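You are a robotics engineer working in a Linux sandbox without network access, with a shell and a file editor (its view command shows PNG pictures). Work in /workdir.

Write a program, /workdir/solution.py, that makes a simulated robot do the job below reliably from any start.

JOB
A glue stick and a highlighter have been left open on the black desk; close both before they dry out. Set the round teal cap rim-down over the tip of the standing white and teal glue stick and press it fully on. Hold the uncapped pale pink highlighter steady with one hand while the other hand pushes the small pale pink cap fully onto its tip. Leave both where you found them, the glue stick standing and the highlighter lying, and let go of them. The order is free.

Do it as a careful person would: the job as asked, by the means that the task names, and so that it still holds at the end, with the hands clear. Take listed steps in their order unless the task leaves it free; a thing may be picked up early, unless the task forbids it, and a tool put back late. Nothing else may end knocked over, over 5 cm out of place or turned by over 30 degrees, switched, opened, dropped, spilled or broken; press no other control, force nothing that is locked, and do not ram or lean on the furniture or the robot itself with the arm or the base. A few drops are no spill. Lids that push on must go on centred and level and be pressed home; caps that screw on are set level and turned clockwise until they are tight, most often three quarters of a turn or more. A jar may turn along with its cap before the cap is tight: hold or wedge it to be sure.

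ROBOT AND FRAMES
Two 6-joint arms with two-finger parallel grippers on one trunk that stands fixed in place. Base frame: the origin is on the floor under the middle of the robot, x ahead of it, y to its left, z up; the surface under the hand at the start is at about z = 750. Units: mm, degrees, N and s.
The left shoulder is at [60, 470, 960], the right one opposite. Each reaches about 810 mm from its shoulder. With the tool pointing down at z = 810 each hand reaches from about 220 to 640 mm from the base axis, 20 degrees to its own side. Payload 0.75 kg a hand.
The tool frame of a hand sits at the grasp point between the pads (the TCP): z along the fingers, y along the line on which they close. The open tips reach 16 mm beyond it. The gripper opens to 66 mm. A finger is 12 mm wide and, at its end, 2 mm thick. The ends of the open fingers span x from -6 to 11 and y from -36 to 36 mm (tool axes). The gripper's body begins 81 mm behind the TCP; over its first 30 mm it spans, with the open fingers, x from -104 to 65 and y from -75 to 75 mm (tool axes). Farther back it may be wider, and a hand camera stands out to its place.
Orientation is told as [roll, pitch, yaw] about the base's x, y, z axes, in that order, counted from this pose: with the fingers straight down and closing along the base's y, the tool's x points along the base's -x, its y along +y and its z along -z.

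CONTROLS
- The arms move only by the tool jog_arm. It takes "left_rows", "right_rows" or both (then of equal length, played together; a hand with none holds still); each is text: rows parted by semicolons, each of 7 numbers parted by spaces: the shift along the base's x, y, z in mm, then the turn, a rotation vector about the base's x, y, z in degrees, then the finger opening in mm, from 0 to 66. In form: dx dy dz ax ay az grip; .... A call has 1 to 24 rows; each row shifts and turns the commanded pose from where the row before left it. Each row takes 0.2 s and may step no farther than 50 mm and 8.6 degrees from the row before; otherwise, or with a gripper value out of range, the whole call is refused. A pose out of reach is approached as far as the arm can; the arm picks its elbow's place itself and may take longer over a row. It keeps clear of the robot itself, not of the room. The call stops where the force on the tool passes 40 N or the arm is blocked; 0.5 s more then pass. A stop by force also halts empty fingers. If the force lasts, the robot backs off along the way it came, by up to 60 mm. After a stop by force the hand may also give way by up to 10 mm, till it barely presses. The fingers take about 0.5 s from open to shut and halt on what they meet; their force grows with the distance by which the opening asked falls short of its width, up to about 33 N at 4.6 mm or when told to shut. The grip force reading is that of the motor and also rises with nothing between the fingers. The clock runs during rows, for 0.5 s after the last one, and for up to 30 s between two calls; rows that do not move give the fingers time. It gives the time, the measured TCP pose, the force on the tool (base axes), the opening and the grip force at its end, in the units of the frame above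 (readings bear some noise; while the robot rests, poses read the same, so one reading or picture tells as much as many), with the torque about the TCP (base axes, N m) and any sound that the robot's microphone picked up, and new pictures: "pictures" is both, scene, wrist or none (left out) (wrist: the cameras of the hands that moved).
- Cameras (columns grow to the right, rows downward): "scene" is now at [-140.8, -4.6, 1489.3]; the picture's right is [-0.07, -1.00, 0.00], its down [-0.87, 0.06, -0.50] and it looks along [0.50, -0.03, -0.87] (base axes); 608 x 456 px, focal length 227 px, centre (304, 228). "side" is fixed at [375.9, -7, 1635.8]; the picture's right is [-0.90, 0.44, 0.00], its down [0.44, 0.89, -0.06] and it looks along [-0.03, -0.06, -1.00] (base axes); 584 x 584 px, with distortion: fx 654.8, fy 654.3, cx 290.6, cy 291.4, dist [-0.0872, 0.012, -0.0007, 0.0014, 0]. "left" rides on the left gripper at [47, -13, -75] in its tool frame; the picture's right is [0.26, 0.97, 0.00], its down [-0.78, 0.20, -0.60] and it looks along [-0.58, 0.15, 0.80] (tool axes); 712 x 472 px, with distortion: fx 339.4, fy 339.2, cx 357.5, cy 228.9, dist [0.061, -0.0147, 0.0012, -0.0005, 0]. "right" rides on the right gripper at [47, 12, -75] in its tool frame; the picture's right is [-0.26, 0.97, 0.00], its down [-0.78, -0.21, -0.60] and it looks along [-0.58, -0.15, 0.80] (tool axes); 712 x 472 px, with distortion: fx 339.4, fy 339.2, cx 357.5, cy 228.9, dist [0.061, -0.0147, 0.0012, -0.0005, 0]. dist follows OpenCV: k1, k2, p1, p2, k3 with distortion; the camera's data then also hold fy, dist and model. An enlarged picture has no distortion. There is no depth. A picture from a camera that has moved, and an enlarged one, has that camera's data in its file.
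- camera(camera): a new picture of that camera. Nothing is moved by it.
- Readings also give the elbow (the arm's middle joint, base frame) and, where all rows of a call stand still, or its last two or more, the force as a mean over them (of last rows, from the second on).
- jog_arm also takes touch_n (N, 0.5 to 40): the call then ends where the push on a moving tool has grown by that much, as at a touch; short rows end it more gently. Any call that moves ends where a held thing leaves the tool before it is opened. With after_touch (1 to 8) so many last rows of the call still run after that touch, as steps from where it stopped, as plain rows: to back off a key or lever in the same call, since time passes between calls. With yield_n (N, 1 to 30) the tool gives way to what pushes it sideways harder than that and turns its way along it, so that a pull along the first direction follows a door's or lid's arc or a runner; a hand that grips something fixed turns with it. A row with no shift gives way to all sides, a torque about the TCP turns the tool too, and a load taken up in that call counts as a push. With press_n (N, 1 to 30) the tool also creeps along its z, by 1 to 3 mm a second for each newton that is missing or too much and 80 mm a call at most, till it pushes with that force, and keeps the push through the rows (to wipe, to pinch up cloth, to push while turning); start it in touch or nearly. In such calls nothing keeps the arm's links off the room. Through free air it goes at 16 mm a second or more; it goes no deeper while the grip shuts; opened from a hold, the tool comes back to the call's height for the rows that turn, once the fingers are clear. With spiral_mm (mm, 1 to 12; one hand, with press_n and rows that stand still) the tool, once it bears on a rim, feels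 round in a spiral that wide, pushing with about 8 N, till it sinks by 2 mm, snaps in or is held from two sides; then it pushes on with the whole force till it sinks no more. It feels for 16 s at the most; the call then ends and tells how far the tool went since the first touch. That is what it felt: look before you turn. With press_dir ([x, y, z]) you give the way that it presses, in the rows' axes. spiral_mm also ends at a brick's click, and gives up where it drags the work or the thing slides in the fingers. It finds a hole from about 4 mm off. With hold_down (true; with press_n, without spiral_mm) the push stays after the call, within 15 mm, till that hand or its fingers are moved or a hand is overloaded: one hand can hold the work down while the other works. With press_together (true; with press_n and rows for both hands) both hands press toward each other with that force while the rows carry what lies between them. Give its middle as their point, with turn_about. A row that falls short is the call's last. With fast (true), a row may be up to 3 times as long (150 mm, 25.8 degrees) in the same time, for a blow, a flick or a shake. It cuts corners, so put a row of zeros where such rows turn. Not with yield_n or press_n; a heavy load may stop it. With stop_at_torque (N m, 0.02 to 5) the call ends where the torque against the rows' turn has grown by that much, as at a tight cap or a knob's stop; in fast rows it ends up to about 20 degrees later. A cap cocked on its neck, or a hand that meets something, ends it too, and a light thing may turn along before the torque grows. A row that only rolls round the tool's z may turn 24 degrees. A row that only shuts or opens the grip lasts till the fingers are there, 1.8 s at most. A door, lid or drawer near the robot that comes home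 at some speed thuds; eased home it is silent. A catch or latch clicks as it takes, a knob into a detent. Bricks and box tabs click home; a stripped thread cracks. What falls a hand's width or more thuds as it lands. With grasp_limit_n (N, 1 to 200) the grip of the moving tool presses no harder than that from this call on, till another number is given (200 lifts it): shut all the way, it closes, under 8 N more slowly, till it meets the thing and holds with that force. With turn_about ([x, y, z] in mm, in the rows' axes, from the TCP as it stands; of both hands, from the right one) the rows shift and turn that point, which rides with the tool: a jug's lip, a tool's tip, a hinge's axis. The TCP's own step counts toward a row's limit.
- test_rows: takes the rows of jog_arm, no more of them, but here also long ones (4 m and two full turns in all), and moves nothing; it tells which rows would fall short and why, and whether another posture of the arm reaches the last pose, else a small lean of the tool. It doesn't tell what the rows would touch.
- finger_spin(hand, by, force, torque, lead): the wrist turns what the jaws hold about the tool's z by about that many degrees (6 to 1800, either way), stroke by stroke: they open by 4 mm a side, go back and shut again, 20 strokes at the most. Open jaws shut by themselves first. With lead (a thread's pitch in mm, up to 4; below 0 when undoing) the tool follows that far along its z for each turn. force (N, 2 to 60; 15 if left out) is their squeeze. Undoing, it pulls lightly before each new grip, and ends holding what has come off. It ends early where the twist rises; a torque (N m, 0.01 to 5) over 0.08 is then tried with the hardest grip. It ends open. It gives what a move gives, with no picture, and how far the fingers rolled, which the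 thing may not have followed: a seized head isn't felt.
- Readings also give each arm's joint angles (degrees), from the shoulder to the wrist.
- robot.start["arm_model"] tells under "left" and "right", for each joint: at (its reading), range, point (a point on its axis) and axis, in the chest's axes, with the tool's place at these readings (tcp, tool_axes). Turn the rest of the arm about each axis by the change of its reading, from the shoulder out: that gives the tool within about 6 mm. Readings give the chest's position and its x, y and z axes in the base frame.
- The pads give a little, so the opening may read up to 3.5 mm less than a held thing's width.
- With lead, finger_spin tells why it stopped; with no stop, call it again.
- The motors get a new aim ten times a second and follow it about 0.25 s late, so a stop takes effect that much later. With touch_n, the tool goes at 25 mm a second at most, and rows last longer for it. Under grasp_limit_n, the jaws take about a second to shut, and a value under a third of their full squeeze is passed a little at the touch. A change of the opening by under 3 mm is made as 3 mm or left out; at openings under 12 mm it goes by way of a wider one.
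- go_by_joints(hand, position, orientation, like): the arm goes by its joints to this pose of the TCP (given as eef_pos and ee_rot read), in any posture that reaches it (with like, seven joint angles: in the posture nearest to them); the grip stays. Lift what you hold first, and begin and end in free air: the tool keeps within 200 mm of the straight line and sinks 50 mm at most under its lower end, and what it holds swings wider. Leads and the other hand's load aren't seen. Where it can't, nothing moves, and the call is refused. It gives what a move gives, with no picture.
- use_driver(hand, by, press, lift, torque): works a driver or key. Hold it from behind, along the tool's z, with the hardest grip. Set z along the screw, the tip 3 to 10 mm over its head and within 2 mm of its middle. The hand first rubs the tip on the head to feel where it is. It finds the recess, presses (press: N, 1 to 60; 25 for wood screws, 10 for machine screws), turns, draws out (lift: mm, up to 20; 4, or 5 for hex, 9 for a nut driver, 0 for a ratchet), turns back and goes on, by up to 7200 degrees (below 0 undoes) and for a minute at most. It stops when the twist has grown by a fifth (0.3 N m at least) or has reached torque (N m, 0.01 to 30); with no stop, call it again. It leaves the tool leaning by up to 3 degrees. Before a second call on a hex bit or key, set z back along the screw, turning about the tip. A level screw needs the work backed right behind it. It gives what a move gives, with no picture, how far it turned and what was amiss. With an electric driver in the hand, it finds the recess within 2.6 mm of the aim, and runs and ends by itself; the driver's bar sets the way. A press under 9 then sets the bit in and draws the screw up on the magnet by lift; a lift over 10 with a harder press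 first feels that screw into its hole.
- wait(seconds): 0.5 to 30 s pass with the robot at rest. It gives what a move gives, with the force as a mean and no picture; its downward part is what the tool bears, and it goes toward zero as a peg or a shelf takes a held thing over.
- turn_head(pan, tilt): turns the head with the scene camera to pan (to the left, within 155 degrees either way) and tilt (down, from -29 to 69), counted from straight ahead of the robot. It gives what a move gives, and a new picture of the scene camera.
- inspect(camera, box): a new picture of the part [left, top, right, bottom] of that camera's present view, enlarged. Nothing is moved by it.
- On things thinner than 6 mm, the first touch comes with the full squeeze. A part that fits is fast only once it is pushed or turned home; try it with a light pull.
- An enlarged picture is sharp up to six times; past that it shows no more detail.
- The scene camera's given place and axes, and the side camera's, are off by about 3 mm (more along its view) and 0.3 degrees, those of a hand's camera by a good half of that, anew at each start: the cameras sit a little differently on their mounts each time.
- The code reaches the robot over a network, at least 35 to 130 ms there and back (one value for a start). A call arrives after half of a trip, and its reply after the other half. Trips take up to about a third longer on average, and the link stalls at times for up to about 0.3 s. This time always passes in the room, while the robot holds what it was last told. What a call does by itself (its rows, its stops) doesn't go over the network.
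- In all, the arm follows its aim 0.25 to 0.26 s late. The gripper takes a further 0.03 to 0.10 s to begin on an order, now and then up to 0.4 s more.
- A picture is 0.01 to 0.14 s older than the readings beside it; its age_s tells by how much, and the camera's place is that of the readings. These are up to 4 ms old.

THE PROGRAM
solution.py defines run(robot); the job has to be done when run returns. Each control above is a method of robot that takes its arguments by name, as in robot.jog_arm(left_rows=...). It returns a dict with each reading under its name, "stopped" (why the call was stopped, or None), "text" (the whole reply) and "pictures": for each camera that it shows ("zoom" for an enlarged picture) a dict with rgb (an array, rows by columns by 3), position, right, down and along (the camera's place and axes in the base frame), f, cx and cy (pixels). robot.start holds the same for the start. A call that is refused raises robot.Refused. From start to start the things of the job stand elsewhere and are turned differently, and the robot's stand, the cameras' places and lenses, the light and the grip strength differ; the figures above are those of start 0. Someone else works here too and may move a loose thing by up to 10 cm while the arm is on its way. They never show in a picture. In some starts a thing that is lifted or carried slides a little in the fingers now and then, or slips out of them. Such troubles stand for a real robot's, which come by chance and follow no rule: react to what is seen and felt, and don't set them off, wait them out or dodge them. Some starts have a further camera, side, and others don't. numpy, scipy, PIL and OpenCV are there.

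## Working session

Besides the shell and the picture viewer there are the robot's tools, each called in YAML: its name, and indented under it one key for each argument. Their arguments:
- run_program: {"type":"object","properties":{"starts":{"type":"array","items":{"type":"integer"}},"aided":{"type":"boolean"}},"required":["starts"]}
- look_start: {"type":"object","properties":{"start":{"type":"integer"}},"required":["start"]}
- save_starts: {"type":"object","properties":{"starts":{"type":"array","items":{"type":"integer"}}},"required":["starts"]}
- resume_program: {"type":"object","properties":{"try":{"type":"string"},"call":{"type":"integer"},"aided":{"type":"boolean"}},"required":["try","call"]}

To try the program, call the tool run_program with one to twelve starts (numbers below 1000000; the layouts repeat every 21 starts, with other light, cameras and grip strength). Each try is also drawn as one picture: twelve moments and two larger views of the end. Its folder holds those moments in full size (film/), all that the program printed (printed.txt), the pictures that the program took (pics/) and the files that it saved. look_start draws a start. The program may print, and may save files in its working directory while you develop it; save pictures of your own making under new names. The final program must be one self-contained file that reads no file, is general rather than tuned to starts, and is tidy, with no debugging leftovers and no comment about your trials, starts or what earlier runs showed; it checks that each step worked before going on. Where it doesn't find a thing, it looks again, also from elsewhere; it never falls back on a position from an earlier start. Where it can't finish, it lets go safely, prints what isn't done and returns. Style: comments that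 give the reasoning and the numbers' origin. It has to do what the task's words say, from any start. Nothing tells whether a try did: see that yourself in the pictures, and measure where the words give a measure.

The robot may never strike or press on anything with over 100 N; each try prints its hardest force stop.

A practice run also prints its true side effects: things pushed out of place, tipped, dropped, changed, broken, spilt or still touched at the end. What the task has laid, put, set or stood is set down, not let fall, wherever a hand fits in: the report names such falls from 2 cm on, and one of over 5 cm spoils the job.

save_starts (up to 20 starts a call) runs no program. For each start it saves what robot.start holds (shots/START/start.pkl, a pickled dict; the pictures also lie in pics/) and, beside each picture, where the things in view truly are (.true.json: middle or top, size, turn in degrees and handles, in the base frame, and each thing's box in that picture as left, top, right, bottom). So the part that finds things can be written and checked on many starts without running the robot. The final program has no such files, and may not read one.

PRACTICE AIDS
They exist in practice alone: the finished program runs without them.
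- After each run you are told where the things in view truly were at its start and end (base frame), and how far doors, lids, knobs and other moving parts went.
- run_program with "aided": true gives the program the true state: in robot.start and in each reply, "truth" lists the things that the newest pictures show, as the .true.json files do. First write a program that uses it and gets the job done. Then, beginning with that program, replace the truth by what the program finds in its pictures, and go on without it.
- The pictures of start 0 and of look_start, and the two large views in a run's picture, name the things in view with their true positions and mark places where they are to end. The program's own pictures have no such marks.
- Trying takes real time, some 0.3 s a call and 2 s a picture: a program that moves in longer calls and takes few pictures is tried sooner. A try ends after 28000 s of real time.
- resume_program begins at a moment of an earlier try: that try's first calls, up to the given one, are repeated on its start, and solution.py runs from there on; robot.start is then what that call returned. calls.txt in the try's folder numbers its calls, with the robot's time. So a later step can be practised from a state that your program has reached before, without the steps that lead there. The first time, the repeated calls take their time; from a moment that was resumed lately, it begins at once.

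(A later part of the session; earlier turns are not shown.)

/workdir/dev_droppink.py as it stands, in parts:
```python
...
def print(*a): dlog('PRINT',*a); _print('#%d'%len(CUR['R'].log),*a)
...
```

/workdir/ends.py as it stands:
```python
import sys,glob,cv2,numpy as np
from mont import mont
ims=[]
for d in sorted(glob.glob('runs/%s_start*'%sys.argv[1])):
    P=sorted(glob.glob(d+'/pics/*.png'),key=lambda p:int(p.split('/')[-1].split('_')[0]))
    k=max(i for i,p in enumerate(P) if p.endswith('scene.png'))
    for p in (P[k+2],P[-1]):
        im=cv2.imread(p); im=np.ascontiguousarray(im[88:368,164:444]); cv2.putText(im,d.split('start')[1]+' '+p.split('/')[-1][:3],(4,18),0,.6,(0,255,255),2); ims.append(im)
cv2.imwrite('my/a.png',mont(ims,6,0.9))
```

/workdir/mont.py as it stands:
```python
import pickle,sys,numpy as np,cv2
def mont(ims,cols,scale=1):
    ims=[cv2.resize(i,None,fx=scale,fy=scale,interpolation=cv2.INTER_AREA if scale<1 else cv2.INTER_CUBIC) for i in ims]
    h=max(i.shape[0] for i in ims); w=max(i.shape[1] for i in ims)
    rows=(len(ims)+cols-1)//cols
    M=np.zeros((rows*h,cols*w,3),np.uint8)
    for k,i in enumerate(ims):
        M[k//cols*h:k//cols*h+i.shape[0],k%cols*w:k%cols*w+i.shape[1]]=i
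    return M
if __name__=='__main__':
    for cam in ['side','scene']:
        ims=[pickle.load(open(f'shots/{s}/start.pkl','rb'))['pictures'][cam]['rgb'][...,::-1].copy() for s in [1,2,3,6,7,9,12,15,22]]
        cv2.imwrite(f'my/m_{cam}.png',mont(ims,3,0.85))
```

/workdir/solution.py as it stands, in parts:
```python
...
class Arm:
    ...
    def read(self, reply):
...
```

View /workdir/my/a.png

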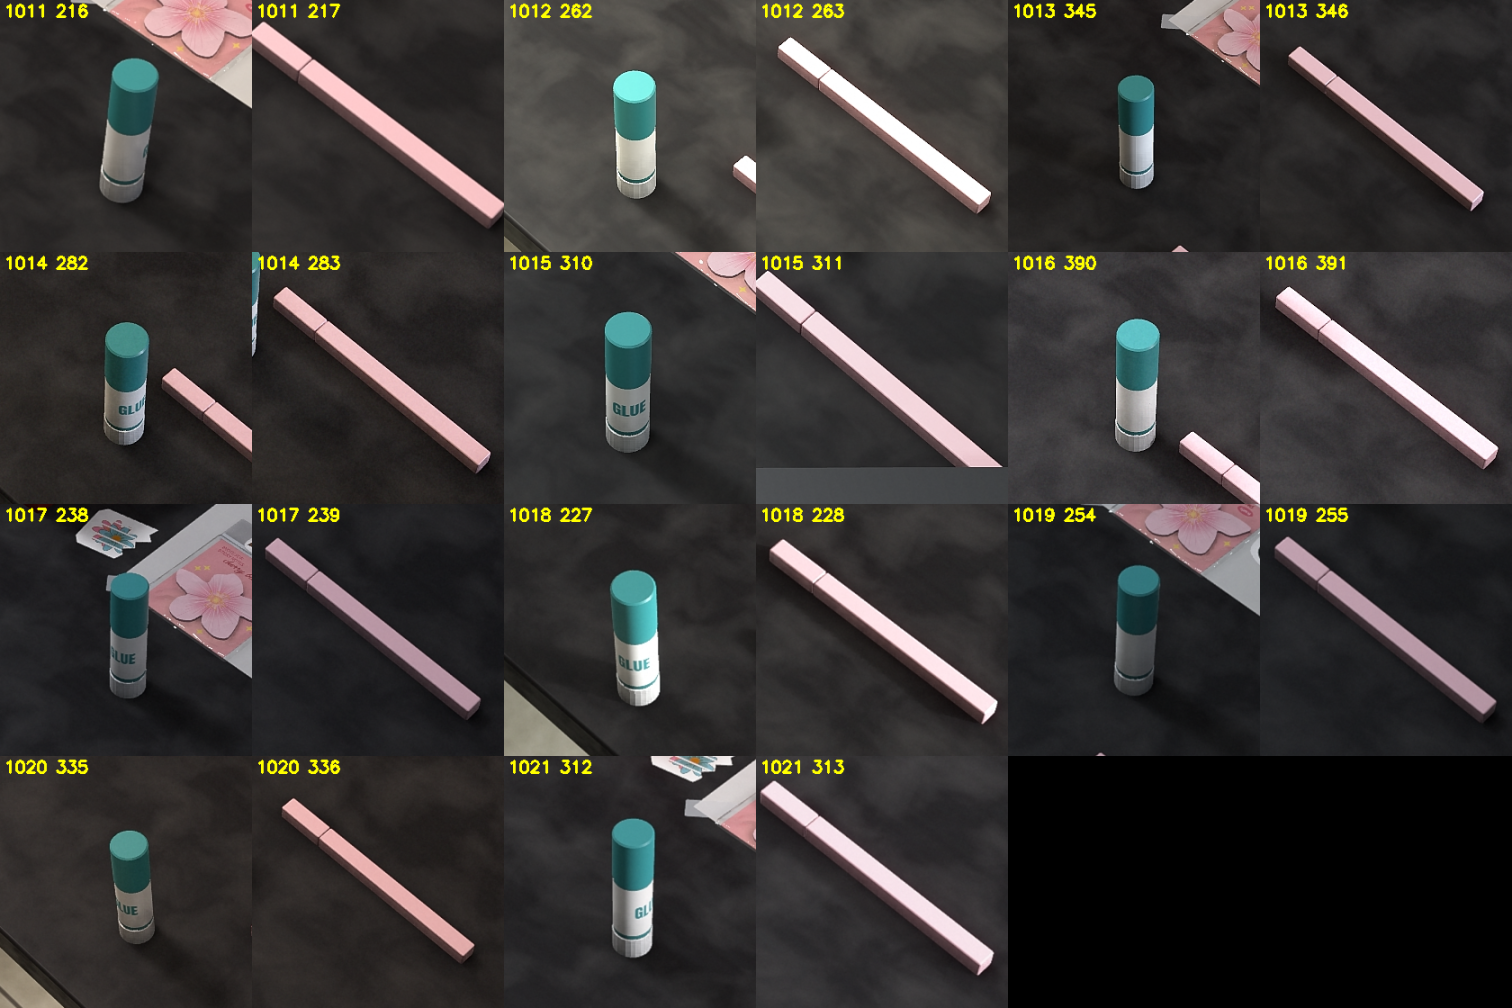

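View /workdir/my/b.png

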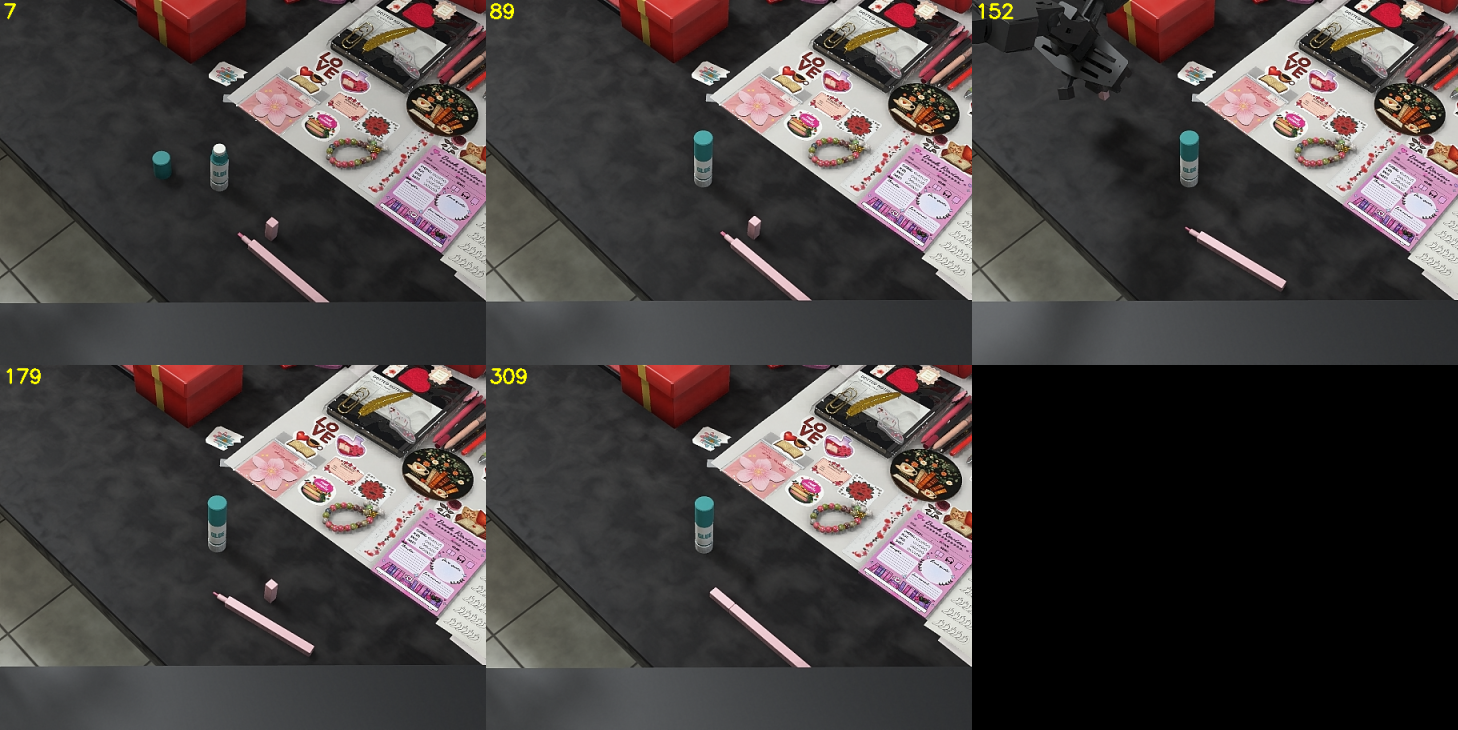

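run_program:
  starts: [1022,1023,1024,1025,1026,1027,1028,1029,1030,1031]
  aided: false

```text
start 1022: the program ran to its end; ended at 283 s after 296 calls; force stops 0; side effects: none; picture: runs/046_start1022/film.png
truly, at the start (base frame, mm): glue stick middle [387.0, -28.0, 791.0], turned 164.0 degrees; highlighter middle [329.0, -152.0, 756.0], turned -45.0 degrees; glue stick cap middle [488.0, 7.0, 767.0], turned -135.0 degrees; highlighter cap middle [382.0, -141.0, 768.0], turned -135.0 degrees; review notepad middle [443.0, -376.0, 752.0], turned -134.0 degrees; bead bracelet middle [520.0, -271.0, 755.0], turned -135.0 degrees; flower ruler middle [513.0, -337.0, 751.0], turned -134.0 degrees; chilli sticker sheet middle [367.0, -466.0, 750.0], its own corners [[345.0, -359.0, 750.0], [260.0, -448.0, 751.0], [389.0, -572.0, 750.0], [474.0, -483.0, 750.0]], 100% lying open; reading sticker middle [574.0, -229.0, 750.0], turned -135.0 degrees; bouquet sticker middle [573.0, -312.0, 750.0], turned -135.0 degrees; dark rose sticker middle [540.0, -419.0, 750.0], turned -135.0 degrees; library card sticker middle [612.0, -274.0, 750.0], turned -135.0 degrees; tube cap middle [351.0, -528.0, 764.0], turned 42.0 degrees; cushion sticker middle [511.0, -457.0, 750.0], turned -135.0 degrees; blossom note pack middle [626.0, -175.0, 751.0], turned -135.0 degrees; eye patch sachet middle [272.0, -534.0, 754.0], turned -130.0 degrees
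truly, at the end (base frame, mm): glue stick middle [387.0, -28.0, 791.0], turned 164.0 degrees; highlighter middle [331.0, -150.0, 756.0], turned -45.0 degrees; review notepad middle [443.0, -376.0, 752.0], turned -134.0 degrees; chilli sticker sheet middle [367.0, -466.0, 750.0], its own corners [[345.0, -359.0, 750.0], [260.0, -448.0, 751.0], [389.0, -572.0, 750.0], [474.0, -483.0, 750.0]], 100% lying open; tube cap middle [351.0, -528.0, 764.0], turned 42.0 degrees; eye patch sachet middle [272.0, -534.0, 754.0], turned -130.0 degrees; flower ruler middle [513.0, -337.0, 751.0], turned -134.0 degrees; bead bracelet middle [520.0, -271.0, 755.0], turned -135.0 degrees; highlighter cap middle [381.0, -99.0, 756.0], turned 135.0 degrees; hand cream tube middle [388.0, -570.0, 760.0], turned 42.0 degrees; cushion sticker middle [511.0, -457.0, 750.0], turned -135.0 degrees; glue stick cap middle [387.0, -28.0, 830.0], turned -111.0 degrees; dark rose sticker middle [540.0, -419.0, 750.0], turned -135.0 degrees; bouquet sticker middle [573.0, -312.0, 750.0], turned -135.0 degrees; reading sticker middle [574.0, -229.0, 750.0], turned -135.0 degrees; face mask sachet middle [216.0, -604.0, 751.0], turned -133.0 degrees
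truly, parts that move: ink pad lid turns from 0 (shut) to 180 (open) degrees: 180 at the start, 180 to 180 on the way, 180 at the end

start 1023: the program ran to its end; ended at 238 s after 230 calls; force stops 0; side effects: none; picture: runs/046_start1023/film.png
truly, at the start (base frame, mm): glue stick middle [449.0, 107.0, 791.0], turned -169.0 degrees; highlighter middle [329.0, -81.0, 756.0], turned -45.0 degrees; highlighter cap middle [382.0, -71.0, 768.0], turned -135.0 degrees; glue stick cap middle [488.0, 78.0, 767.0], turned -135.0 degrees; bead bracelet middle [520.0, -200.0, 755.0], turned -135.0 degrees; reading sticker middle [574.0, -158.0, 750.0], turned -135.0 degrees; review notepad middle [443.0, -305.0, 752.0], turned -134.0 degrees; flower ruler middle [513.0, -266.0, 751.0], turned -134.0 degrees; blossom note pack middle [626.0, -105.0, 751.0], turned -135.0 degrees; bouquet sticker middle [573.0, -242.0, 750.0], turned -135.0 degrees; library card sticker middle [612.0, -203.0, 750.0], turned -135.0 degrees; chilli sticker sheet middle [367.0, -395.0, 750.0], its own corners [[345.0, -289.0, 750.0], [260.0, -377.0, 751.0], [389.0, -502.0, 750.0], [474.0, -413.0, 750.0]], 100% lying open; coffee sticker middle [669.0, -146.0, 751.0], turned -135.0 degrees; dark rose sticker middle [540.0, -349.0, 750.0], turned -135.0 degrees; torn sticker middle [684.0, -16.0, 750.0], turned -123.0 degrees; cushion sticker middle [511.0, -387.0, 750.0], turned -135.0 degrees
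truly, at the end (base frame, mm): glue stick middle [453.0, 109.0, 791.0], turned -170.0 degrees; highlighter middle [330.0, -79.0, 756.0], turned -45.0 degrees; chilli sticker sheet middle [367.0, -395.0, 750.0], its own corners [[345.0, -289.0, 750.0], [260.0, -377.0, 751.0], [389.0, -502.0, 750.0], [474.0, -413.0, 750.0]], 100% lying open; tube cap middle [351.0, -457.0, 764.0], turned 42.0 degrees; eye patch sachet middle [272.0, -463.0, 754.0], turned -130.0 degrees; review notepad middle [443.0, -305.0, 752.0], turned -134.0 degrees; hand cream tube middle [388.0, -499.0, 760.0], turned 42.0 degrees; glue stick cap middle [453.0, 109.0, 830.0], turned -134.0 degrees; cushion sticker middle [511.0, -387.0, 750.0], turned -135.0 degrees; face mask sachet middle [216.0, -533.0, 751.0], turned -133.0 degrees; flower ruler middle [513.0, -266.0, 751.0], turned -134.0 degrees; lip mask sachet middle [359.0, -549.0, 752.0], turned -134.0 degrees; dark rose sticker middle [540.0, -349.0, 750.0], turned -135.0 degrees; bead bracelet middle [520.0, -200.0, 755.0], turned -135.0 degrees; index tab pack middle [487.0, -520.0, 751.0], turned -136.0 degrees; tweezer arm middle [538.0, -443.0, 754.0], turned to -0.0 degrees (shut 0.0, open 3.0)
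truly, parts that move: tweezer arm turns from 0 (shut) to 3 (open) degrees: -0 at the start, -0 to -0 on the way, -0 at the end

start 1024: the program ran to its end; ended at 196 s after 229 calls; force stops 0; side effects: none; picture: runs/046_start1024/film.png
truly, at the start (base frame, mm): glue stick middle [380.0, 44.0, 791.0], turned 20.0 degrees; highlighter middle [329.0, -81.0, 756.0], turned -45.0 degrees; highlighter cap middle [382.0, -71.0, 768.0], turned -135.0 degrees; glue stick cap middle [488.0, 78.0, 767.0], turned -135.0 degrees; bead bracelet middle [520.0, -200.0, 755.0], turned -135.0 degrees; review notepad middle [443.0, -305.0, 752.0], turned -134.0 degrees; reading sticker middle [574.0, -158.0, 750.0], turned -135.0 degrees; flower ruler middle [513.0, -266.0, 751.0], turned -134.0 degrees; blossom note pack middle [626.0, -105.0, 751.0], turned -135.0 degrees; bouquet sticker middle [573.0, -242.0, 750.0], turned -135.0 degrees; library card sticker middle [612.0, -203.0, 750.0], turned -135.0 degrees; chilli sticker sheet middle [367.0, -395.0, 750.0], its own corners [[345.0, -289.0, 750.0], [260.0, -377.0, 751.0], [389.0, -502.0, 750.0], [474.0, -413.0, 750.0]], 100% lying open; dark rose sticker middle [540.0, -349.0, 750.0], turned -135.0 degrees; coffee sticker middle [669.0, -146.0, 751.0], turned -135.0 degrees; cushion sticker middle [511.0, -387.0, 750.0], turned -135.0 degrees; torn sticker middle [684.0, -16.0, 750.0], turned -123.0 degrees
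truly, at the end (base frame, mm): glue stick middle [381.0, 43.0, 791.0], turned 19.0 degrees; highlighter middle [331.0, -80.0, 756.0], turned -44.0 degrees; chilli sticker sheet middle [367.0, -395.0, 750.0], its own corners [[345.0, -289.0, 750.0], [260.0, -377.0, 751.0], [389.0, -502.0, 750.0], [474.0, -413.0, 750.0]], 100% lying open; tube cap middle [351.0, -457.0, 764.0], turned 42.0 degrees; eye patch sachet middle [272.0, -463.0, 754.0], turned -130.0 degrees; review notepad middle [443.0, -305.0, 752.0], turned -134.0 degrees; hand cream tube middle [388.0, -499.0, 760.0], turned 42.0 degrees; cushion sticker middle [511.0, -387.0, 750.0], turned -135.0 degrees; face mask sachet middle [216.0, -533.0, 751.0], turned -133.0 degrees; flower ruler middle [513.0, -266.0, 751.0], turned -134.0 degrees; lip mask sachet middle [359.0, -549.0, 752.0], turned -134.0 degrees; glue stick cap middle [381.0, 43.0, 830.0], turned -92.0 degrees; dark rose sticker middle [540.0, -349.0, 750.0], turned -135.0 degrees; bead bracelet middle [520.0, -200.0, 755.0], turned -135.0 degrees; index tab pack middle [487.0, -520.0, 751.0], turned -136.0 degrees; tweezer arm middle [538.0, -443.0, 754.0], turned to -0.0 degrees (shut 0.0, open 3.0)
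truly, parts that move: tweezer arm turns from 0 (shut) to 3 (open) degrees: -0 at the start, -0 to -0 on the way, -0 at the end; ink pad lid turns from 0 (shut) to 180 (open) degrees: 180 at the start, 180 to 180 on the way, 180 at the end

start 1025: the program ran to its end; ended at 346 s after 359 calls; force stops 0; side effects: none; picture: runs/046_start1025/film.png
truly, at the start (base frame, mm): glue stick middle [358.0, 13.0, 791.0], turned 108.0 degrees; highlighter middle [329.0, -81.0, 756.0], turned -45.0 degrees; highlighter cap middle [382.0, -71.0, 768.0], turned -135.0 degrees; bead bracelet middle [520.0, -200.0, 755.0], turned -135.0 degrees; glue stick cap middle [488.0, 78.0, 767.0], turned -135.0 degrees; review notepad middle [443.0, -305.0, 752.0], turned -134.0 degrees; flower ruler middle [513.0, -266.0, 751.0], turned -134.0 degrees; reading sticker middle [574.0, -158.0, 750.0], turned -135.0 degrees; bouquet sticker middle [573.0, -242.0, 750.0], turned -135.0 degrees; blossom note pack middle [626.0, -105.0, 751.0], turned -135.0 degrees; chilli sticker sheet middle [367.0, -395.0, 750.0], its own corners [[345.0, -289.0, 750.0], [260.0, -377.0, 751.0], [389.0, -502.0, 750.0], [474.0, -413.0, 750.0]], 100% lying open; library card sticker middle [612.0, -203.0, 750.0], turned -135.0 degrees; dark rose sticker middle [540.0, -349.0, 750.0], turned -135.0 degrees; cushion sticker middle [511.0, -387.0, 750.0], turned -135.0 degrees; coffee sticker middle [669.0, -146.0, 751.0], turned -135.0 degrees; tube cap middle [351.0, -457.0, 764.0], turned 42.0 degrees
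truly, at the end (base frame, mm): glue stick middle [359.0, 9.0, 791.0], turned 108.0 degrees; highlighter middle [330.0, -77.0, 756.0], turned -45.0 degrees; chilli sticker sheet middle [367.0, -395.0, 750.0], its own corners [[345.0, -289.0, 750.0], [260.0, -377.0, 751.0], [389.0, -502.0, 750.0], [474.0, -413.0, 750.0]], 100% lying open; tube cap middle [351.0, -457.0, 764.0], turned 42.0 degrees; eye patch sachet middle [272.0, -463.0, 754.0], turned -130.0 degrees; review notepad middle [443.0, -305.0, 752.0], turned -134.0 degrees; hand cream tube middle [388.0, -499.0, 760.0], turned 42.0 degrees; cushion sticker middle [511.0, -387.0, 750.0], turned -135.0 degrees; flower ruler middle [513.0, -266.0, 751.0], turned -134.0 degrees; face mask sachet middle [216.0, -533.0, 751.0], turned -133.0 degrees; lip mask sachet middle [359.0, -549.0, 752.0], turned -134.0 degrees; dark rose sticker middle [540.0, -349.0, 750.0], turned -135.0 degrees; bead bracelet middle [520.0, -200.0, 755.0], turned -135.0 degrees; index tab pack middle [487.0, -520.0, 751.0], turned -136.0 degrees; tweezer arm middle [538.0, -443.0, 754.0], turned to -0.0 degrees (shut 0.0, open 3.0); tweezers middle [539.0, -449.0, 751.0], turned -42.0 degrees
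truly, parts that move: tweezer arm turns from 0 (shut) to 3 (open) degrees: -0 at the start, -0 to -0 on the way, -0 at the end

start 1026: the program ran to its end; ended at 210 s after 258 calls; force stops 0; side effects: none; picture: runs/046_start1026/film.png
truly, at the start (base frame, mm): glue stick middle [375.0, 18.0, 791.0], turned -151.0 degrees; highlighter middle [364.0, -116.0, 756.0], turned -45.0 degrees; glue stick cap middle [523.0, 42.0, 767.0], turned -135.0 degrees; highlighter cap middle [417.0, -106.0, 768.0], turned -135.0 degrees; review notepad middle [478.0, -340.0, 752.0], turned -134.0 degrees; bead bracelet middle [556.0, -236.0, 755.0], turned -135.0 degrees
truly, at the end (base frame, mm): glue stick middle [376.0, 16.0, 791.0], turned -150.0 degrees; highlighter middle [366.0, -115.0, 756.0], turned -45.0 degrees; chilli sticker sheet middle [402.0, -430.0, 750.0], its own corners [[381.0, -324.0, 750.0], [295.0, -413.0, 751.0], [424.0, -537.0, 750.0], [510.0, -448.0, 750.0]], 100% lying open; tube cap middle [387.0, -492.0, 764.0], turned 42.0 degrees; eye patch sachet middle [307.0, -498.0, 754.0], turned -130.0 degrees; review notepad middle [478.0, -340.0, 752.0], turned -134.0 degrees; hand cream tube middle [424.0, -534.0, 760.0], turned 42.0 degrees; flower ruler middle [548.0, -302.0, 751.0], turned -134.0 degrees; face mask sachet middle [251.0, -568.0, 751.0], turned -133.0 degrees; cushion sticker middle [547.0, -422.0, 750.0], turned -135.0 degrees; bead bracelet middle [556.0, -236.0, 755.0], turned -135.0 degrees; glue stick cap middle [376.0, 16.0, 830.0], turned -151.0 degrees; lip mask sachet middle [394.0, -584.0, 752.0], turned -134.0 degrees; dark rose sticker middle [576.0, -384.0, 750.0], turned -135.0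 degrees; highlighter cap middle [416.0, -64.0, 756.0], turned 133.0 degrees; index tab pack middle [522.0, -556.0, 751.0], turned -136.0 degrees
truly, parts that move: tweezer arm turns from 0 (shut) to 3 (open) degrees: -0 at the start, -0 to -0 on the way, -0 at the end

start 1027: the program ran to its end; ended at 179 s after 196 calls; force stops 0; side effects: none; picture: runs/046_start1027/film.png
truly, at the start (base frame, mm): glue stick middle [445.0, 59.0, 791.0], turned -36.0 degrees; highlighter middle [364.0, -116.0, 756.0], turned -45.0 degrees; highlighter cap middle [417.0, -106.0, 768.0], turned -135.0 degrees; glue stick cap middle [523.0, 43.0, 767.0], turned -135.0 degrees; bead bracelet middle [556.0, -236.0, 755.0], turned -135.0 degrees; review notepad middle [479.0, -340.0, 752.0], turned -134.0 degrees; flower ruler middle [548.0, -302.0, 751.0], turned -134.0 degrees; reading sticker middle [610.0, -193.0, 750.0], turned -135.0 degrees; blossom note pack middle [662.0, -140.0, 751.0], turned -135.0 degrees; bouquet sticker middle [608.0, -277.0, 750.0], turned -135.0 degrees; chilli sticker sheet middle [402.0, -430.0, 750.0], its own corners [[381.0, -324.0, 750.0], [295.0, -413.0, 751.0], [424.0, -537.0, 750.0], [510.0, -448.0, 750.0]], 100% lying open; library card sticker middle [648.0, -238.0, 750.0], turned -135.0 degrees
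truly, at the end (base frame, mm): glue stick middle [446.0, 57.0, 791.0], turned -35.0 degrees; highlighter middle [367.0, -112.0, 756.0], turned -45.0 degrees; chilli sticker sheet middle [402.0, -430.0, 750.0], its own corners [[381.0, -324.0, 750.0], [295.0, -413.0, 751.0], [424.0, -537.0, 750.0], [510.0, -448.0, 750.0]], 100% lying open; eye patch sachet middle [307.0, -498.0, 754.0], turned -130.0 degrees; tube cap middle [387.0, -492.0, 764.0], turned 42.0 degrees; review notepad middle [479.0, -340.0, 752.0], turned -134.0 degrees; hand cream tube middle [424.0, -534.0, 760.0], turned 42.0 degrees; face mask sachet middle [251.0, -568.0, 751.0], turned -133.0 degrees; glue stick cap middle [446.0, 57.0, 830.0], turned -166.0 degrees; flower ruler middle [548.0, -302.0, 751.0], turned -134.0 degrees; cushion sticker middle [547.0, -422.0, 750.0], turned -135.0 degrees; lip mask sachet middle [394.0, -584.0, 752.0], turned -134.0 degrees; bead bracelet middle [556.0, -236.0, 755.0], turned -135.0 degrees; dark rose sticker middle [576.0, -384.0, 750.0], turned -135.0 degrees; highlighter cap middle [418.0, -61.0, 756.0], turned 134.0 degrees; index tab pack middle [522.0, -556.0, 751.0], turned -136.0 degrees
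truly, parts that move: ink pad lid turns from 0 (shut) to 180 (open) degrees: 180 at the start, 180 to 180 on the way, 180 at the end

start 1028: the program ran to its end; ended at 470 s after 520 calls; force stops 0; side effects: none; picture: runs/046_start1028/film.png
truly, at the start (base frame, mm): glue stick middle [439.0, 67.0, 791.0], turned 56.0 degrees; highlighter middle [364.0, -116.0, 756.0], turned -45.0 degrees; highlighter cap middle [417.0, -106.0, 768.0], turned -135.0 degrees; glue stick cap middle [523.0, 42.0, 767.0], turned -135.0 degrees
truly, at the end (base frame, mm): glue stick middle [435.0, 66.0, 791.0], turned 62.0 degrees; highlighter middle [365.0, -115.0, 756.0], turned -45.0 degrees; chilli sticker sheet middle [402.0, -430.0, 750.0], its own corners [[381.0, -324.0, 750.0], [295.0, -413.0, 751.0], [424.0, -537.0, 750.0], [510.0, -448.0, 750.0]], 100% lying open; review notepad middle [478.0, -340.0, 752.0], turned -134.0 degrees; tube cap middle [387.0, -492.0, 764.0], turned 42.0 degrees; eye patch sachet middle [307.0, -498.0, 754.0], turned -130.0 degrees; hand cream tube middle [424.0, -534.0, 760.0], turned 42.0 degrees; glue stick cap middle [435.0, 66.0, 830.0], turned -131.0 degrees; flower ruler middle [548.0, -302.0, 751.0], turned -134.0 degrees; bead bracelet middle [556.0, -236.0, 755.0], turned -135.0 degrees; face mask sachet middle [251.0, -568.0, 751.0], turned -133.0 degrees; cushion sticker middle [547.0, -422.0, 750.0], turned -135.0 degrees; highlighter cap middle [415.0, -64.0, 756.0], turned 132.0 degrees; dark rose sticker middle [576.0, -384.0, 750.0], turned -135.0 degrees; lip mask sachet middle [394.0, -584.0, 752.0], turned -134.0 degrees; bouquet sticker middle [608.0, -277.0, 750.0], turned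 -135.0 degrees
truly, parts that move: tweezer arm turns from 0 (shut) to 3 (open) degrees: -0 at the start, -0 to -0 on the way, -0 at the end
Beginning anew: the glue stick is not where it was.
Beginning anew: the glue stick is not where it was.
Beginning anew: the highlighter slipped out of the right hand.

start 1029: the program ran to its end; ended at 175 s after 192 calls; force stops 0; side effects: none; picture: runs/046_start1029/film.png
truly, at the start (base frame, mm): glue stick middle [494.0, -74.0, 791.0], turned 92.0 degrees; highlighter middle [364.0, -116.0, 756.0], turned -45.0 degrees; glue stick cap middle [523.0, 42.0, 767.0], turned -135.0 degrees; highlighter cap middle [417.0, -106.0, 768.0], turned -135.0 degrees; review notepad middle [478.0, -340.0, 752.0], turned -134.0 degrees; bead bracelet middle [556.0, -236.0, 755.0], turned -135.0 degrees; flower ruler middle [548.0, -302.0, 751.0], turned -134.0 degrees; chilli sticker sheet middle [402.0, -430.0, 750.0], its own corners [[381.0, -324.0, 750.0], [295.0, -413.0, 751.0], [424.0, -537.0, 750.0], [510.0, -448.0, 750.0]], 100% lying open; reading sticker middle [610.0, -194.0, 750.0], turned -135.0 degrees; bouquet sticker middle [608.0, -277.0, 750.0], turned -135.0 degrees; tube cap middle [387.0, -492.0, 764.0], turned 42.0 degrees; dark rose sticker middle [576.0, -384.0, 750.0], turned -135.0 degrees; cushion sticker middle [547.0, -422.0, 750.0], turned -135.0 degrees; library card sticker middle [648.0, -239.0, 750.0], turned -135.0 degrees; eye patch sachet middle [307.0, -498.0, 754.0], turned -130.0 degrees; blossom note pack middle [662.0, -140.0, 751.0], turned -135.0 degrees
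truly, at the end (base frame, mm): glue stick middle [494.0, -74.0, 791.0], turned 92.0 degrees; highlighter middle [367.0, -114.0, 756.0], turned -45.0 degrees; chilli sticker sheet middle [402.0, -430.0, 750.0], its own corners [[381.0, -324.0, 750.0], [295.0, -413.0, 751.0], [424.0, -537.0, 750.0], [510.0, -448.0, 750.0]], 100% lying open; tube cap middle [387.0, -492.0, 764.0], turned 42.0 degrees; eye patch sachet middle [307.0, -498.0, 754.0], turned -130.0 degrees; review notepad middle [478.0, -340.0, 752.0], turned -134.0 degrees; hand cream tube middle [424.0, -534.0, 760.0], turned 42.0 degrees; flower ruler middle [548.0, -302.0, 751.0], turned -134.0 degrees; glue stick cap middle [494.0, -74.0, 830.0], turned -165.0 degrees; face mask sachet middle [251.0, -568.0, 751.0], turned -133.0 degrees; cushion sticker middle [547.0, -422.0, 750.0], turned -135.0 degrees; bead bracelet middle [556.0, -236.0, 755.0], turned -135.0 degrees; lip mask sachet middle [394.0, -584.0, 752.0], turned -134.0 degrees; dark rose sticker middle [576.0, -384.0, 750.0], turned -135.0 degrees; highlighter cap middle [417.0, -64.0, 756.0], turned 122.0 degrees; bouquet sticker middle [608.0, -277.0, 750.0], turned -135.0 degrees
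truly, parts that move: ink pad lid turns from 0 (shut) to 180 (open) degrees: 180 at the start, 180 to 180 on the way, 180 at the end

start 1030: the program ran to its end; ended at 190 s after 208 calls; force stops 0; side effects: none; picture: runs/046_start1030/film.png
truly, at the start (base frame, mm): glue stick middle [454.0, -28.0, 791.0], turned 95.0 degrees; highlighter middle [329.0, -81.0, 756.0], turned -45.0 degrees; glue stick cap middle [488.0, 78.0, 767.0], turned -135.0 degrees; highlighter cap middle [382.0, -71.0, 768.0], turned -135.0 degrees; review notepad middle [443.0, -305.0, 752.0], turned -134.0 degrees; bead bracelet middle [520.0, -200.0, 755.0], turned -135.0 degrees; flower ruler middle [513.0, -266.0, 751.0], turned -134.0 degrees; chilli sticker sheet middle [367.0, -395.0, 750.0], its own corners [[345.0, -289.0, 750.0], [260.0, -377.0, 751.0], [389.0, -501.0, 750.0], [474.0, -413.0, 750.0]], 100% lying open; reading sticker middle [574.0, -158.0, 750.0], turned -135.0 degrees; bouquet sticker middle [573.0, -241.0, 750.0], turned -135.0 degrees; tube cap middle [351.0, -457.0, 764.0], turned 42.0 degrees
truly, at the end (base frame, mm): glue stick middle [455.0, -29.0, 791.0], turned 95.0 degrees; highlighter middle [330.0, -79.0, 756.0], turned -45.0 degrees; chilli sticker sheet middle [367.0, -395.0, 750.0], its own corners [[345.0, -289.0, 750.0], [260.0, -377.0, 751.0], [389.0, -501.0, 750.0], [474.0, -413.0, 750.0]], 100% lying open; tube cap middle [351.0, -457.0, 764.0], turned 42.0 degrees; eye patch sachet middle [272.0, -463.0, 754.0], turned -130.0 degrees; review notepad middle [443.0, -305.0, 752.0], turned -134.0 degrees; hand cream tube middle [388.0, -499.0, 760.0], turned 42.0 degrees; cushion sticker middle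 [511.0, -387.0, 750.0], turned -135.0 degrees; flower ruler middle [513.0, -266.0, 751.0], turned -134.0 degrees; face mask sachet middle [216.0, -533.0, 751.0], turned -133.0 degrees; lip mask sachet middle [359.0, -549.0, 752.0], turned -134.0 degrees; dark rose sticker middle [540.0, -349.0, 750.0], turned -135.0 degrees; bead bracelet middle [520.0, -200.0, 755.0], turned -135.0 degrees; index tab pack middle [487.0, -520.0, 751.0], turned -136.0 degrees; tweezer arm middle [538.0, -443.0, 754.0], turned to -0.0 degrees (shut 0.0, open 3.0); tweezers middle [540.0, -449.0, 751.0], turned -42.0 degrees
truly, parts that move: ink pad lid turns from 0 (shut) to 180 (open) degrees: 180 at the start, 180 to 180 on the way, 180 at the end; tweezer arm turns from 0 (shut) to 3 (open) degrees: -0 at the start, -0 to -0 on the way, -0 at the end

start 1031: the program ran to its end; ended at 313 s after 314 calls; force stops 0; side effects: none; picture: runs/046_start1031/film.png
truly, at the start (base frame, mm): glue stick middle [570.0, -66.0, 791.0], turned -123.0 degrees; highlighter middle [364.0, -116.0, 756.0], turned -45.0 degrees; review notepad middle [479.0, -340.0, 752.0], turned -134.0 degrees; flower ruler middle [548.0, -302.0, 751.0], turned -134.0 degrees; bead bracelet middle [556.0, -236.0, 755.0], turned -135.0 degrees; glue stick cap middle [523.0, 43.0, 767.0], turned -135.0 degrees; chilli sticker sheet middle [402.0, -430.0, 750.0], its own corners [[381.0, -324.0, 750.0], [295.0, -413.0, 751.0], [424.0, -537.0, 750.0], [510.0, -448.0, 750.0]], 100% lying open; dark rose sticker middle [576.0, -384.0, 750.0], turned -135.0 degrees; highlighter cap middle [417.0, -106.0, 768.0], turned -135.0 degrees; cushion sticker middle [547.0, -422.0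, 750.0], turned -135.0 degrees; bouquet sticker middle [608.0, -277.0, 750.0], turned -135.0 degrees; tube cap middle [387.0, -492.0, 764.0], turned 42.0 degrees; reading sticker middle [610.0, -193.0, 750.0], turned -135.0 degrees; library card sticker middle [648.0, -238.0, 750.0], turned -135.0 degrees; book coaster middle [640.0, -382.0, 752.0], turned -135.0 degrees; tweezer arm middle [574.0, -479.0, 754.0], turned to -0.0 degrees (shut 0.0, open 3.0)
truly, at the end (base frame, mm): glue stick middle [576.0, -65.0, 791.0], turned -121.0 degrees; highlighter middle [366.0, -112.0, 756.0], turned -45.0 degrees; chilli sticker sheet middle [402.0, -430.0, 750.0], its own corners [[381.0, -324.0, 750.0], [295.0, -413.0, 751.0], [424.0, -537.0, 750.0], [510.0, -448.0, 750.0]], 100% lying open; tube cap middle [387.0, -492.0, 764.0], turned 42.0 degrees; eye patch sachet middle [307.0, -498.0, 754.0], turned -130.0 degrees; review notepad middle [479.0, -340.0, 752.0], turned -134.0 degrees; hand cream tube middle [424.0, -534.0, 760.0], turned 42.0 degrees; flower ruler middle [548.0, -302.0, 751.0], turned -134.0 degrees; face mask sachet middle [251.0, -568.0, 751.0], turned -133.0 degrees; cushion sticker middle [547.0, -422.0, 750.0], turned -135.0 degrees; bead bracelet middle [556.0, -236.0, 755.0], turned -135.0 degrees; lip mask sachet middle [394.0, -584.0, 752.0], turned -134.0 degrees; dark rose sticker middle [576.0, -384.0, 750.0], turned -135.0 degrees; highlighter cap middle [416.0, -61.0, 756.0], turned 135.0 degrees; index tab pack middle [522.0, -556.0, 751.0], turned -136.0 degrees; tweezer arm middle [574.0, -479.0, 754.0], turned to -0.0 degrees (shut 0.0, open 3.0)
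truly, parts that move: tweezer arm turns from 0 (shut) to 3 (open) degrees: -0 at the start, -0 to -0 on the way, -0 at the end; ink pad lid turns from 0 (shut) to 180 (open) degrees: 180 at the start, 180 to 180 on the way, 180 at the end
Beginning anew: the highlighter slipped out of the right hand.
```

```bash
cd /workdir; python3 ends.py 046; for d in runs/046_*; do cmp -s $d/solution.py solution.py || echo differs $d; done; python3 - <<'E'
import glob,cv2
from mont import mont
d='runs/046_start1028'
P=sorted(glob.glob(d+'/pics/*.png'),key=lambda p:int(p.split('/')[-1].split('_')[0]))[4:]
P=[p for p in P if not p.split('/')[-1].startswith('000')]
print([(p.split('/')[-1][:3]+('S' if 'scene' in p else ''),) [0] for p in P[:90]])
ims=[]
for p in P[12:66]:
    im=cv2.resize(cv2.imread(p),(356,236)); cv2.putText(im,p.split('/')[-1][:3],(4,22),0,.8,(0,255,255),2); ims.append(im)
cv2.imwrite('my/b.png',mont(ims,9,0.55))
E
```

```text
['006S', '007', '008', '009', '010', '011', '012', '017', '018', '019', '020', '022', '027', '030', '035', '038', '040', '046', '047', '048', '049', '050', '053', '056', '060', '063', '065', '067', '070', '072', '076', '080', '082', '084', '087', '089', '091', '094', '095', '097', '100', '102', '103', '104', '105S', '106', '112', '113', '114', '115', '137S', '138', '139', '140', '141', '142', '143', '149', '150', '151', '152', '154', '160', '165', '170', '172', '176', '177', '178', '179', '181', '184', '188', '191', '194', '198', '200', '202', '204', '206', '208', '210', '211', '213', '214S', '215', '224', '225', '226', '227']
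```

View /workdir/my/a.png

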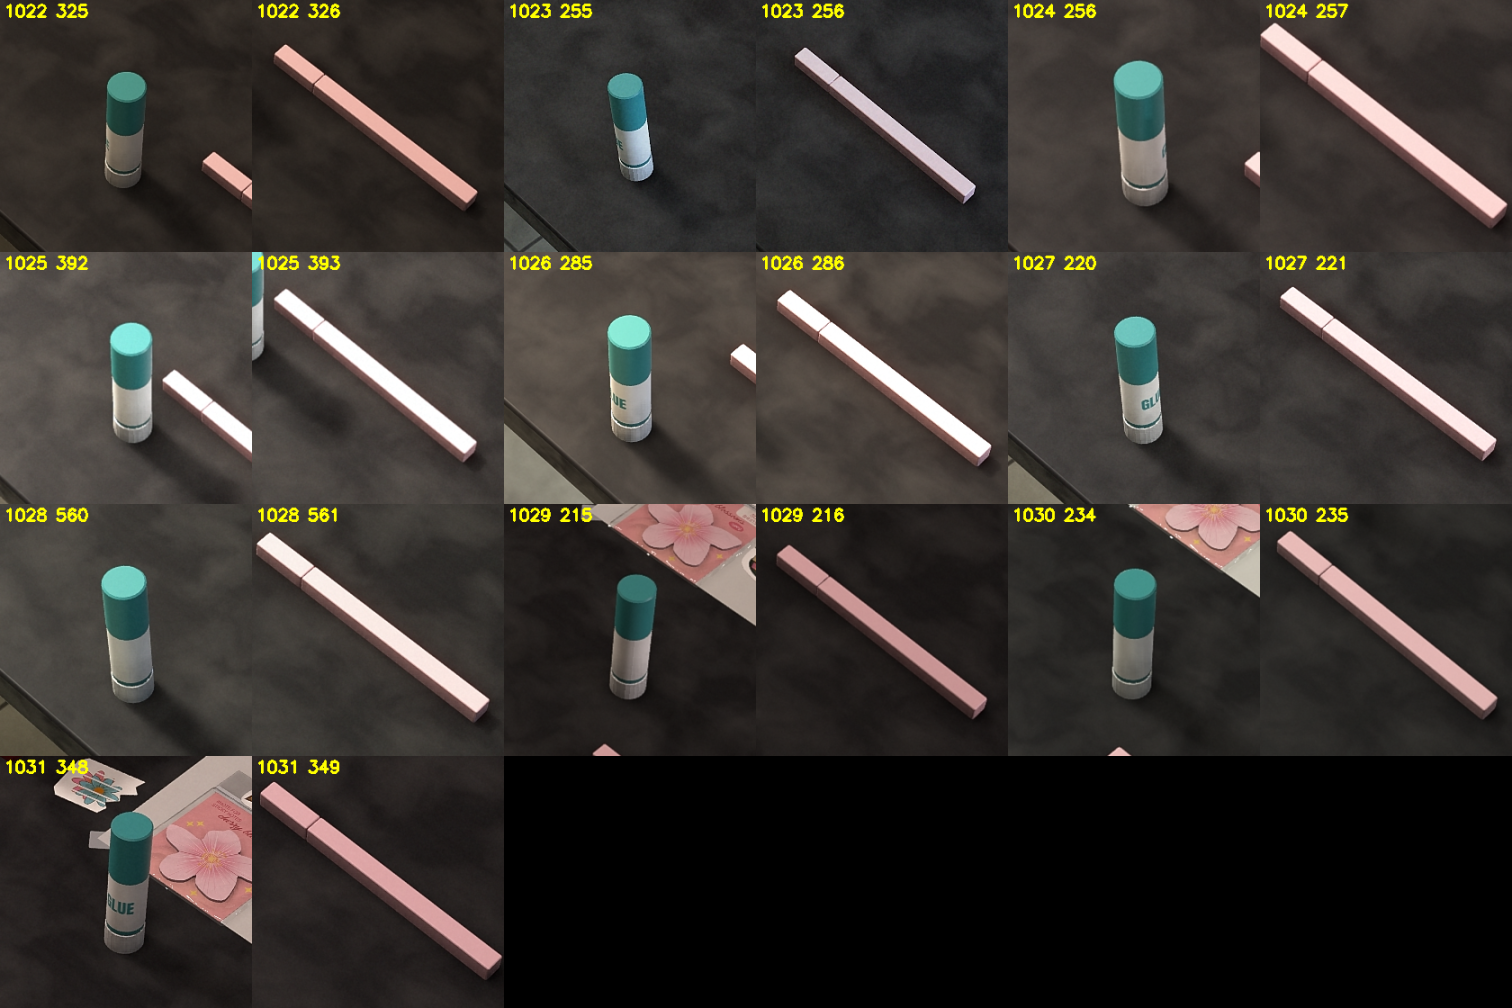

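View /workdir/my/b.png

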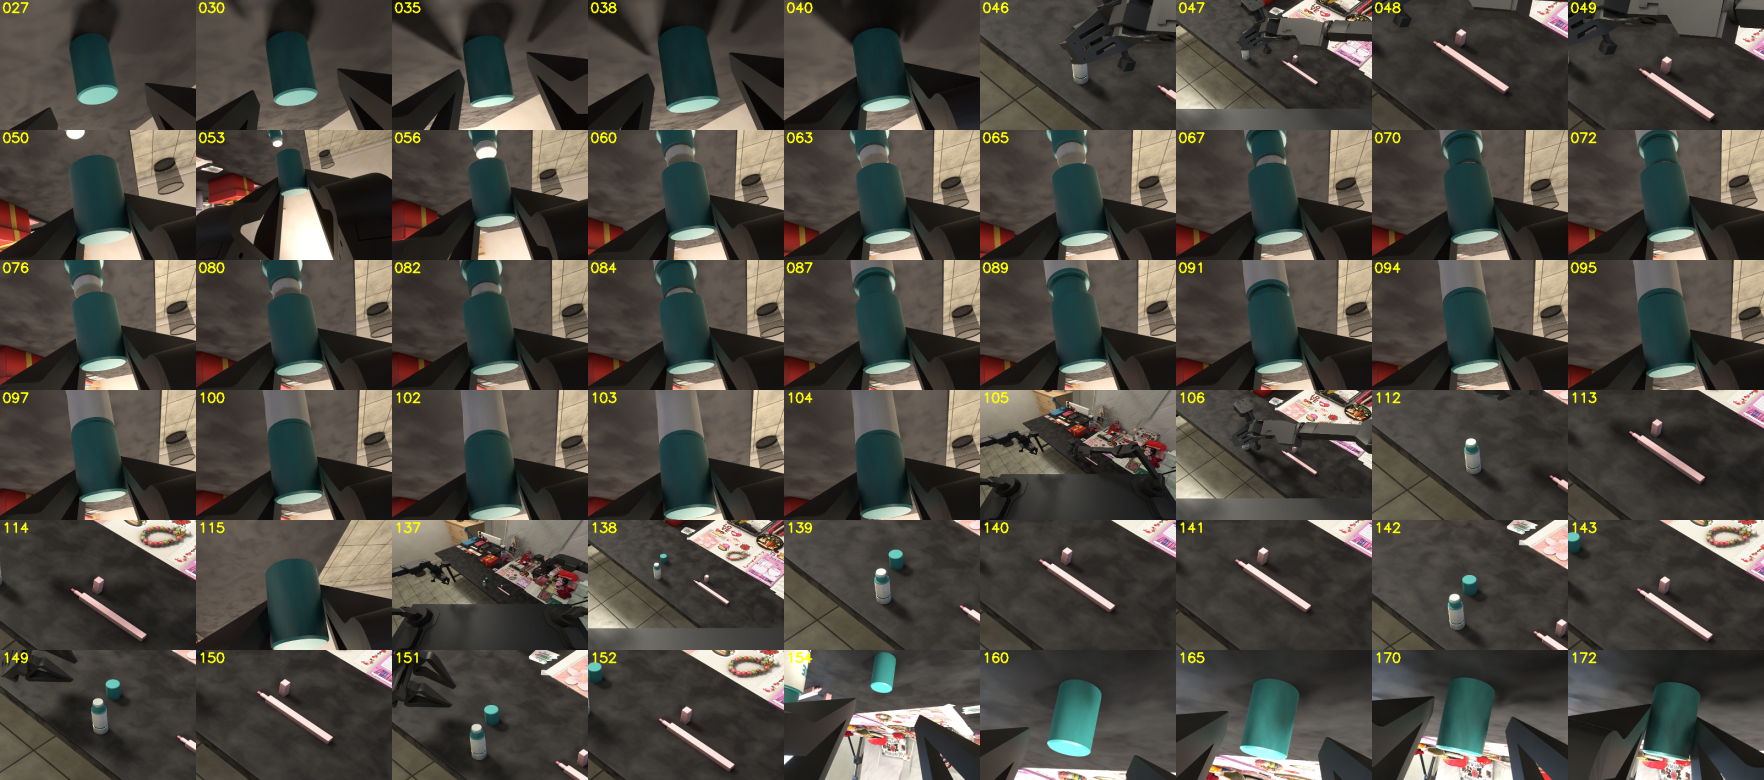

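```bash
cd /workdir && ls -la solution.py && md5sum solution.py && wc -l solution.py && python3 -c "import ast;ast.parse(open('solution.py').read());print('parses')" && ls -d */ | head -50; find . -path ./src -prune -o -name 'solution.py' -print | sort | tail -8 | xargs md5sum; grep -nE "open\(|pickle|truth|imread|imwrite|np\.load|np\.save" solution.py
```

```text
-rw-r--r-- 1 agent agent 83480 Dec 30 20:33 solution.py
017a62c82631eff578faf4f8fe51e13e  solution.py
1652 solution.py
parses
__pycache__/
my/
pics/
runs/
shots/
src/
src_v1/
src_v10/
src_v11/
src_v12/
src_v2/
src_v3/
src_v4/
src_v5/
src_v6/
src_v7/
src_v8/
src_v9/
start0/
017a62c82631eff578faf4f8fe51e13e  ./runs/046_start1025/solution.py
017a62c82631eff578faf4f8fe51e13e  ./runs/046_start1026/solution.py
017a62c82631eff578faf4f8fe51e13e  ./runs/046_start1027/solution.py
017a62c82631eff578faf4f8fe51e13e  ./runs/046_start1028/solution.py
017a62c82631eff578faf4f8fe51e13e  ./runs/046_start1029/solution.py
017a62c82631eff578faf4f8fe51e13e  ./runs/046_start1030/solution.py
017a62c82631eff578faf4f8fe51e13e  ./runs/046_start1031/solution.py
017a62c82631eff578faf4f8fe51e13e  ./solution.py
```

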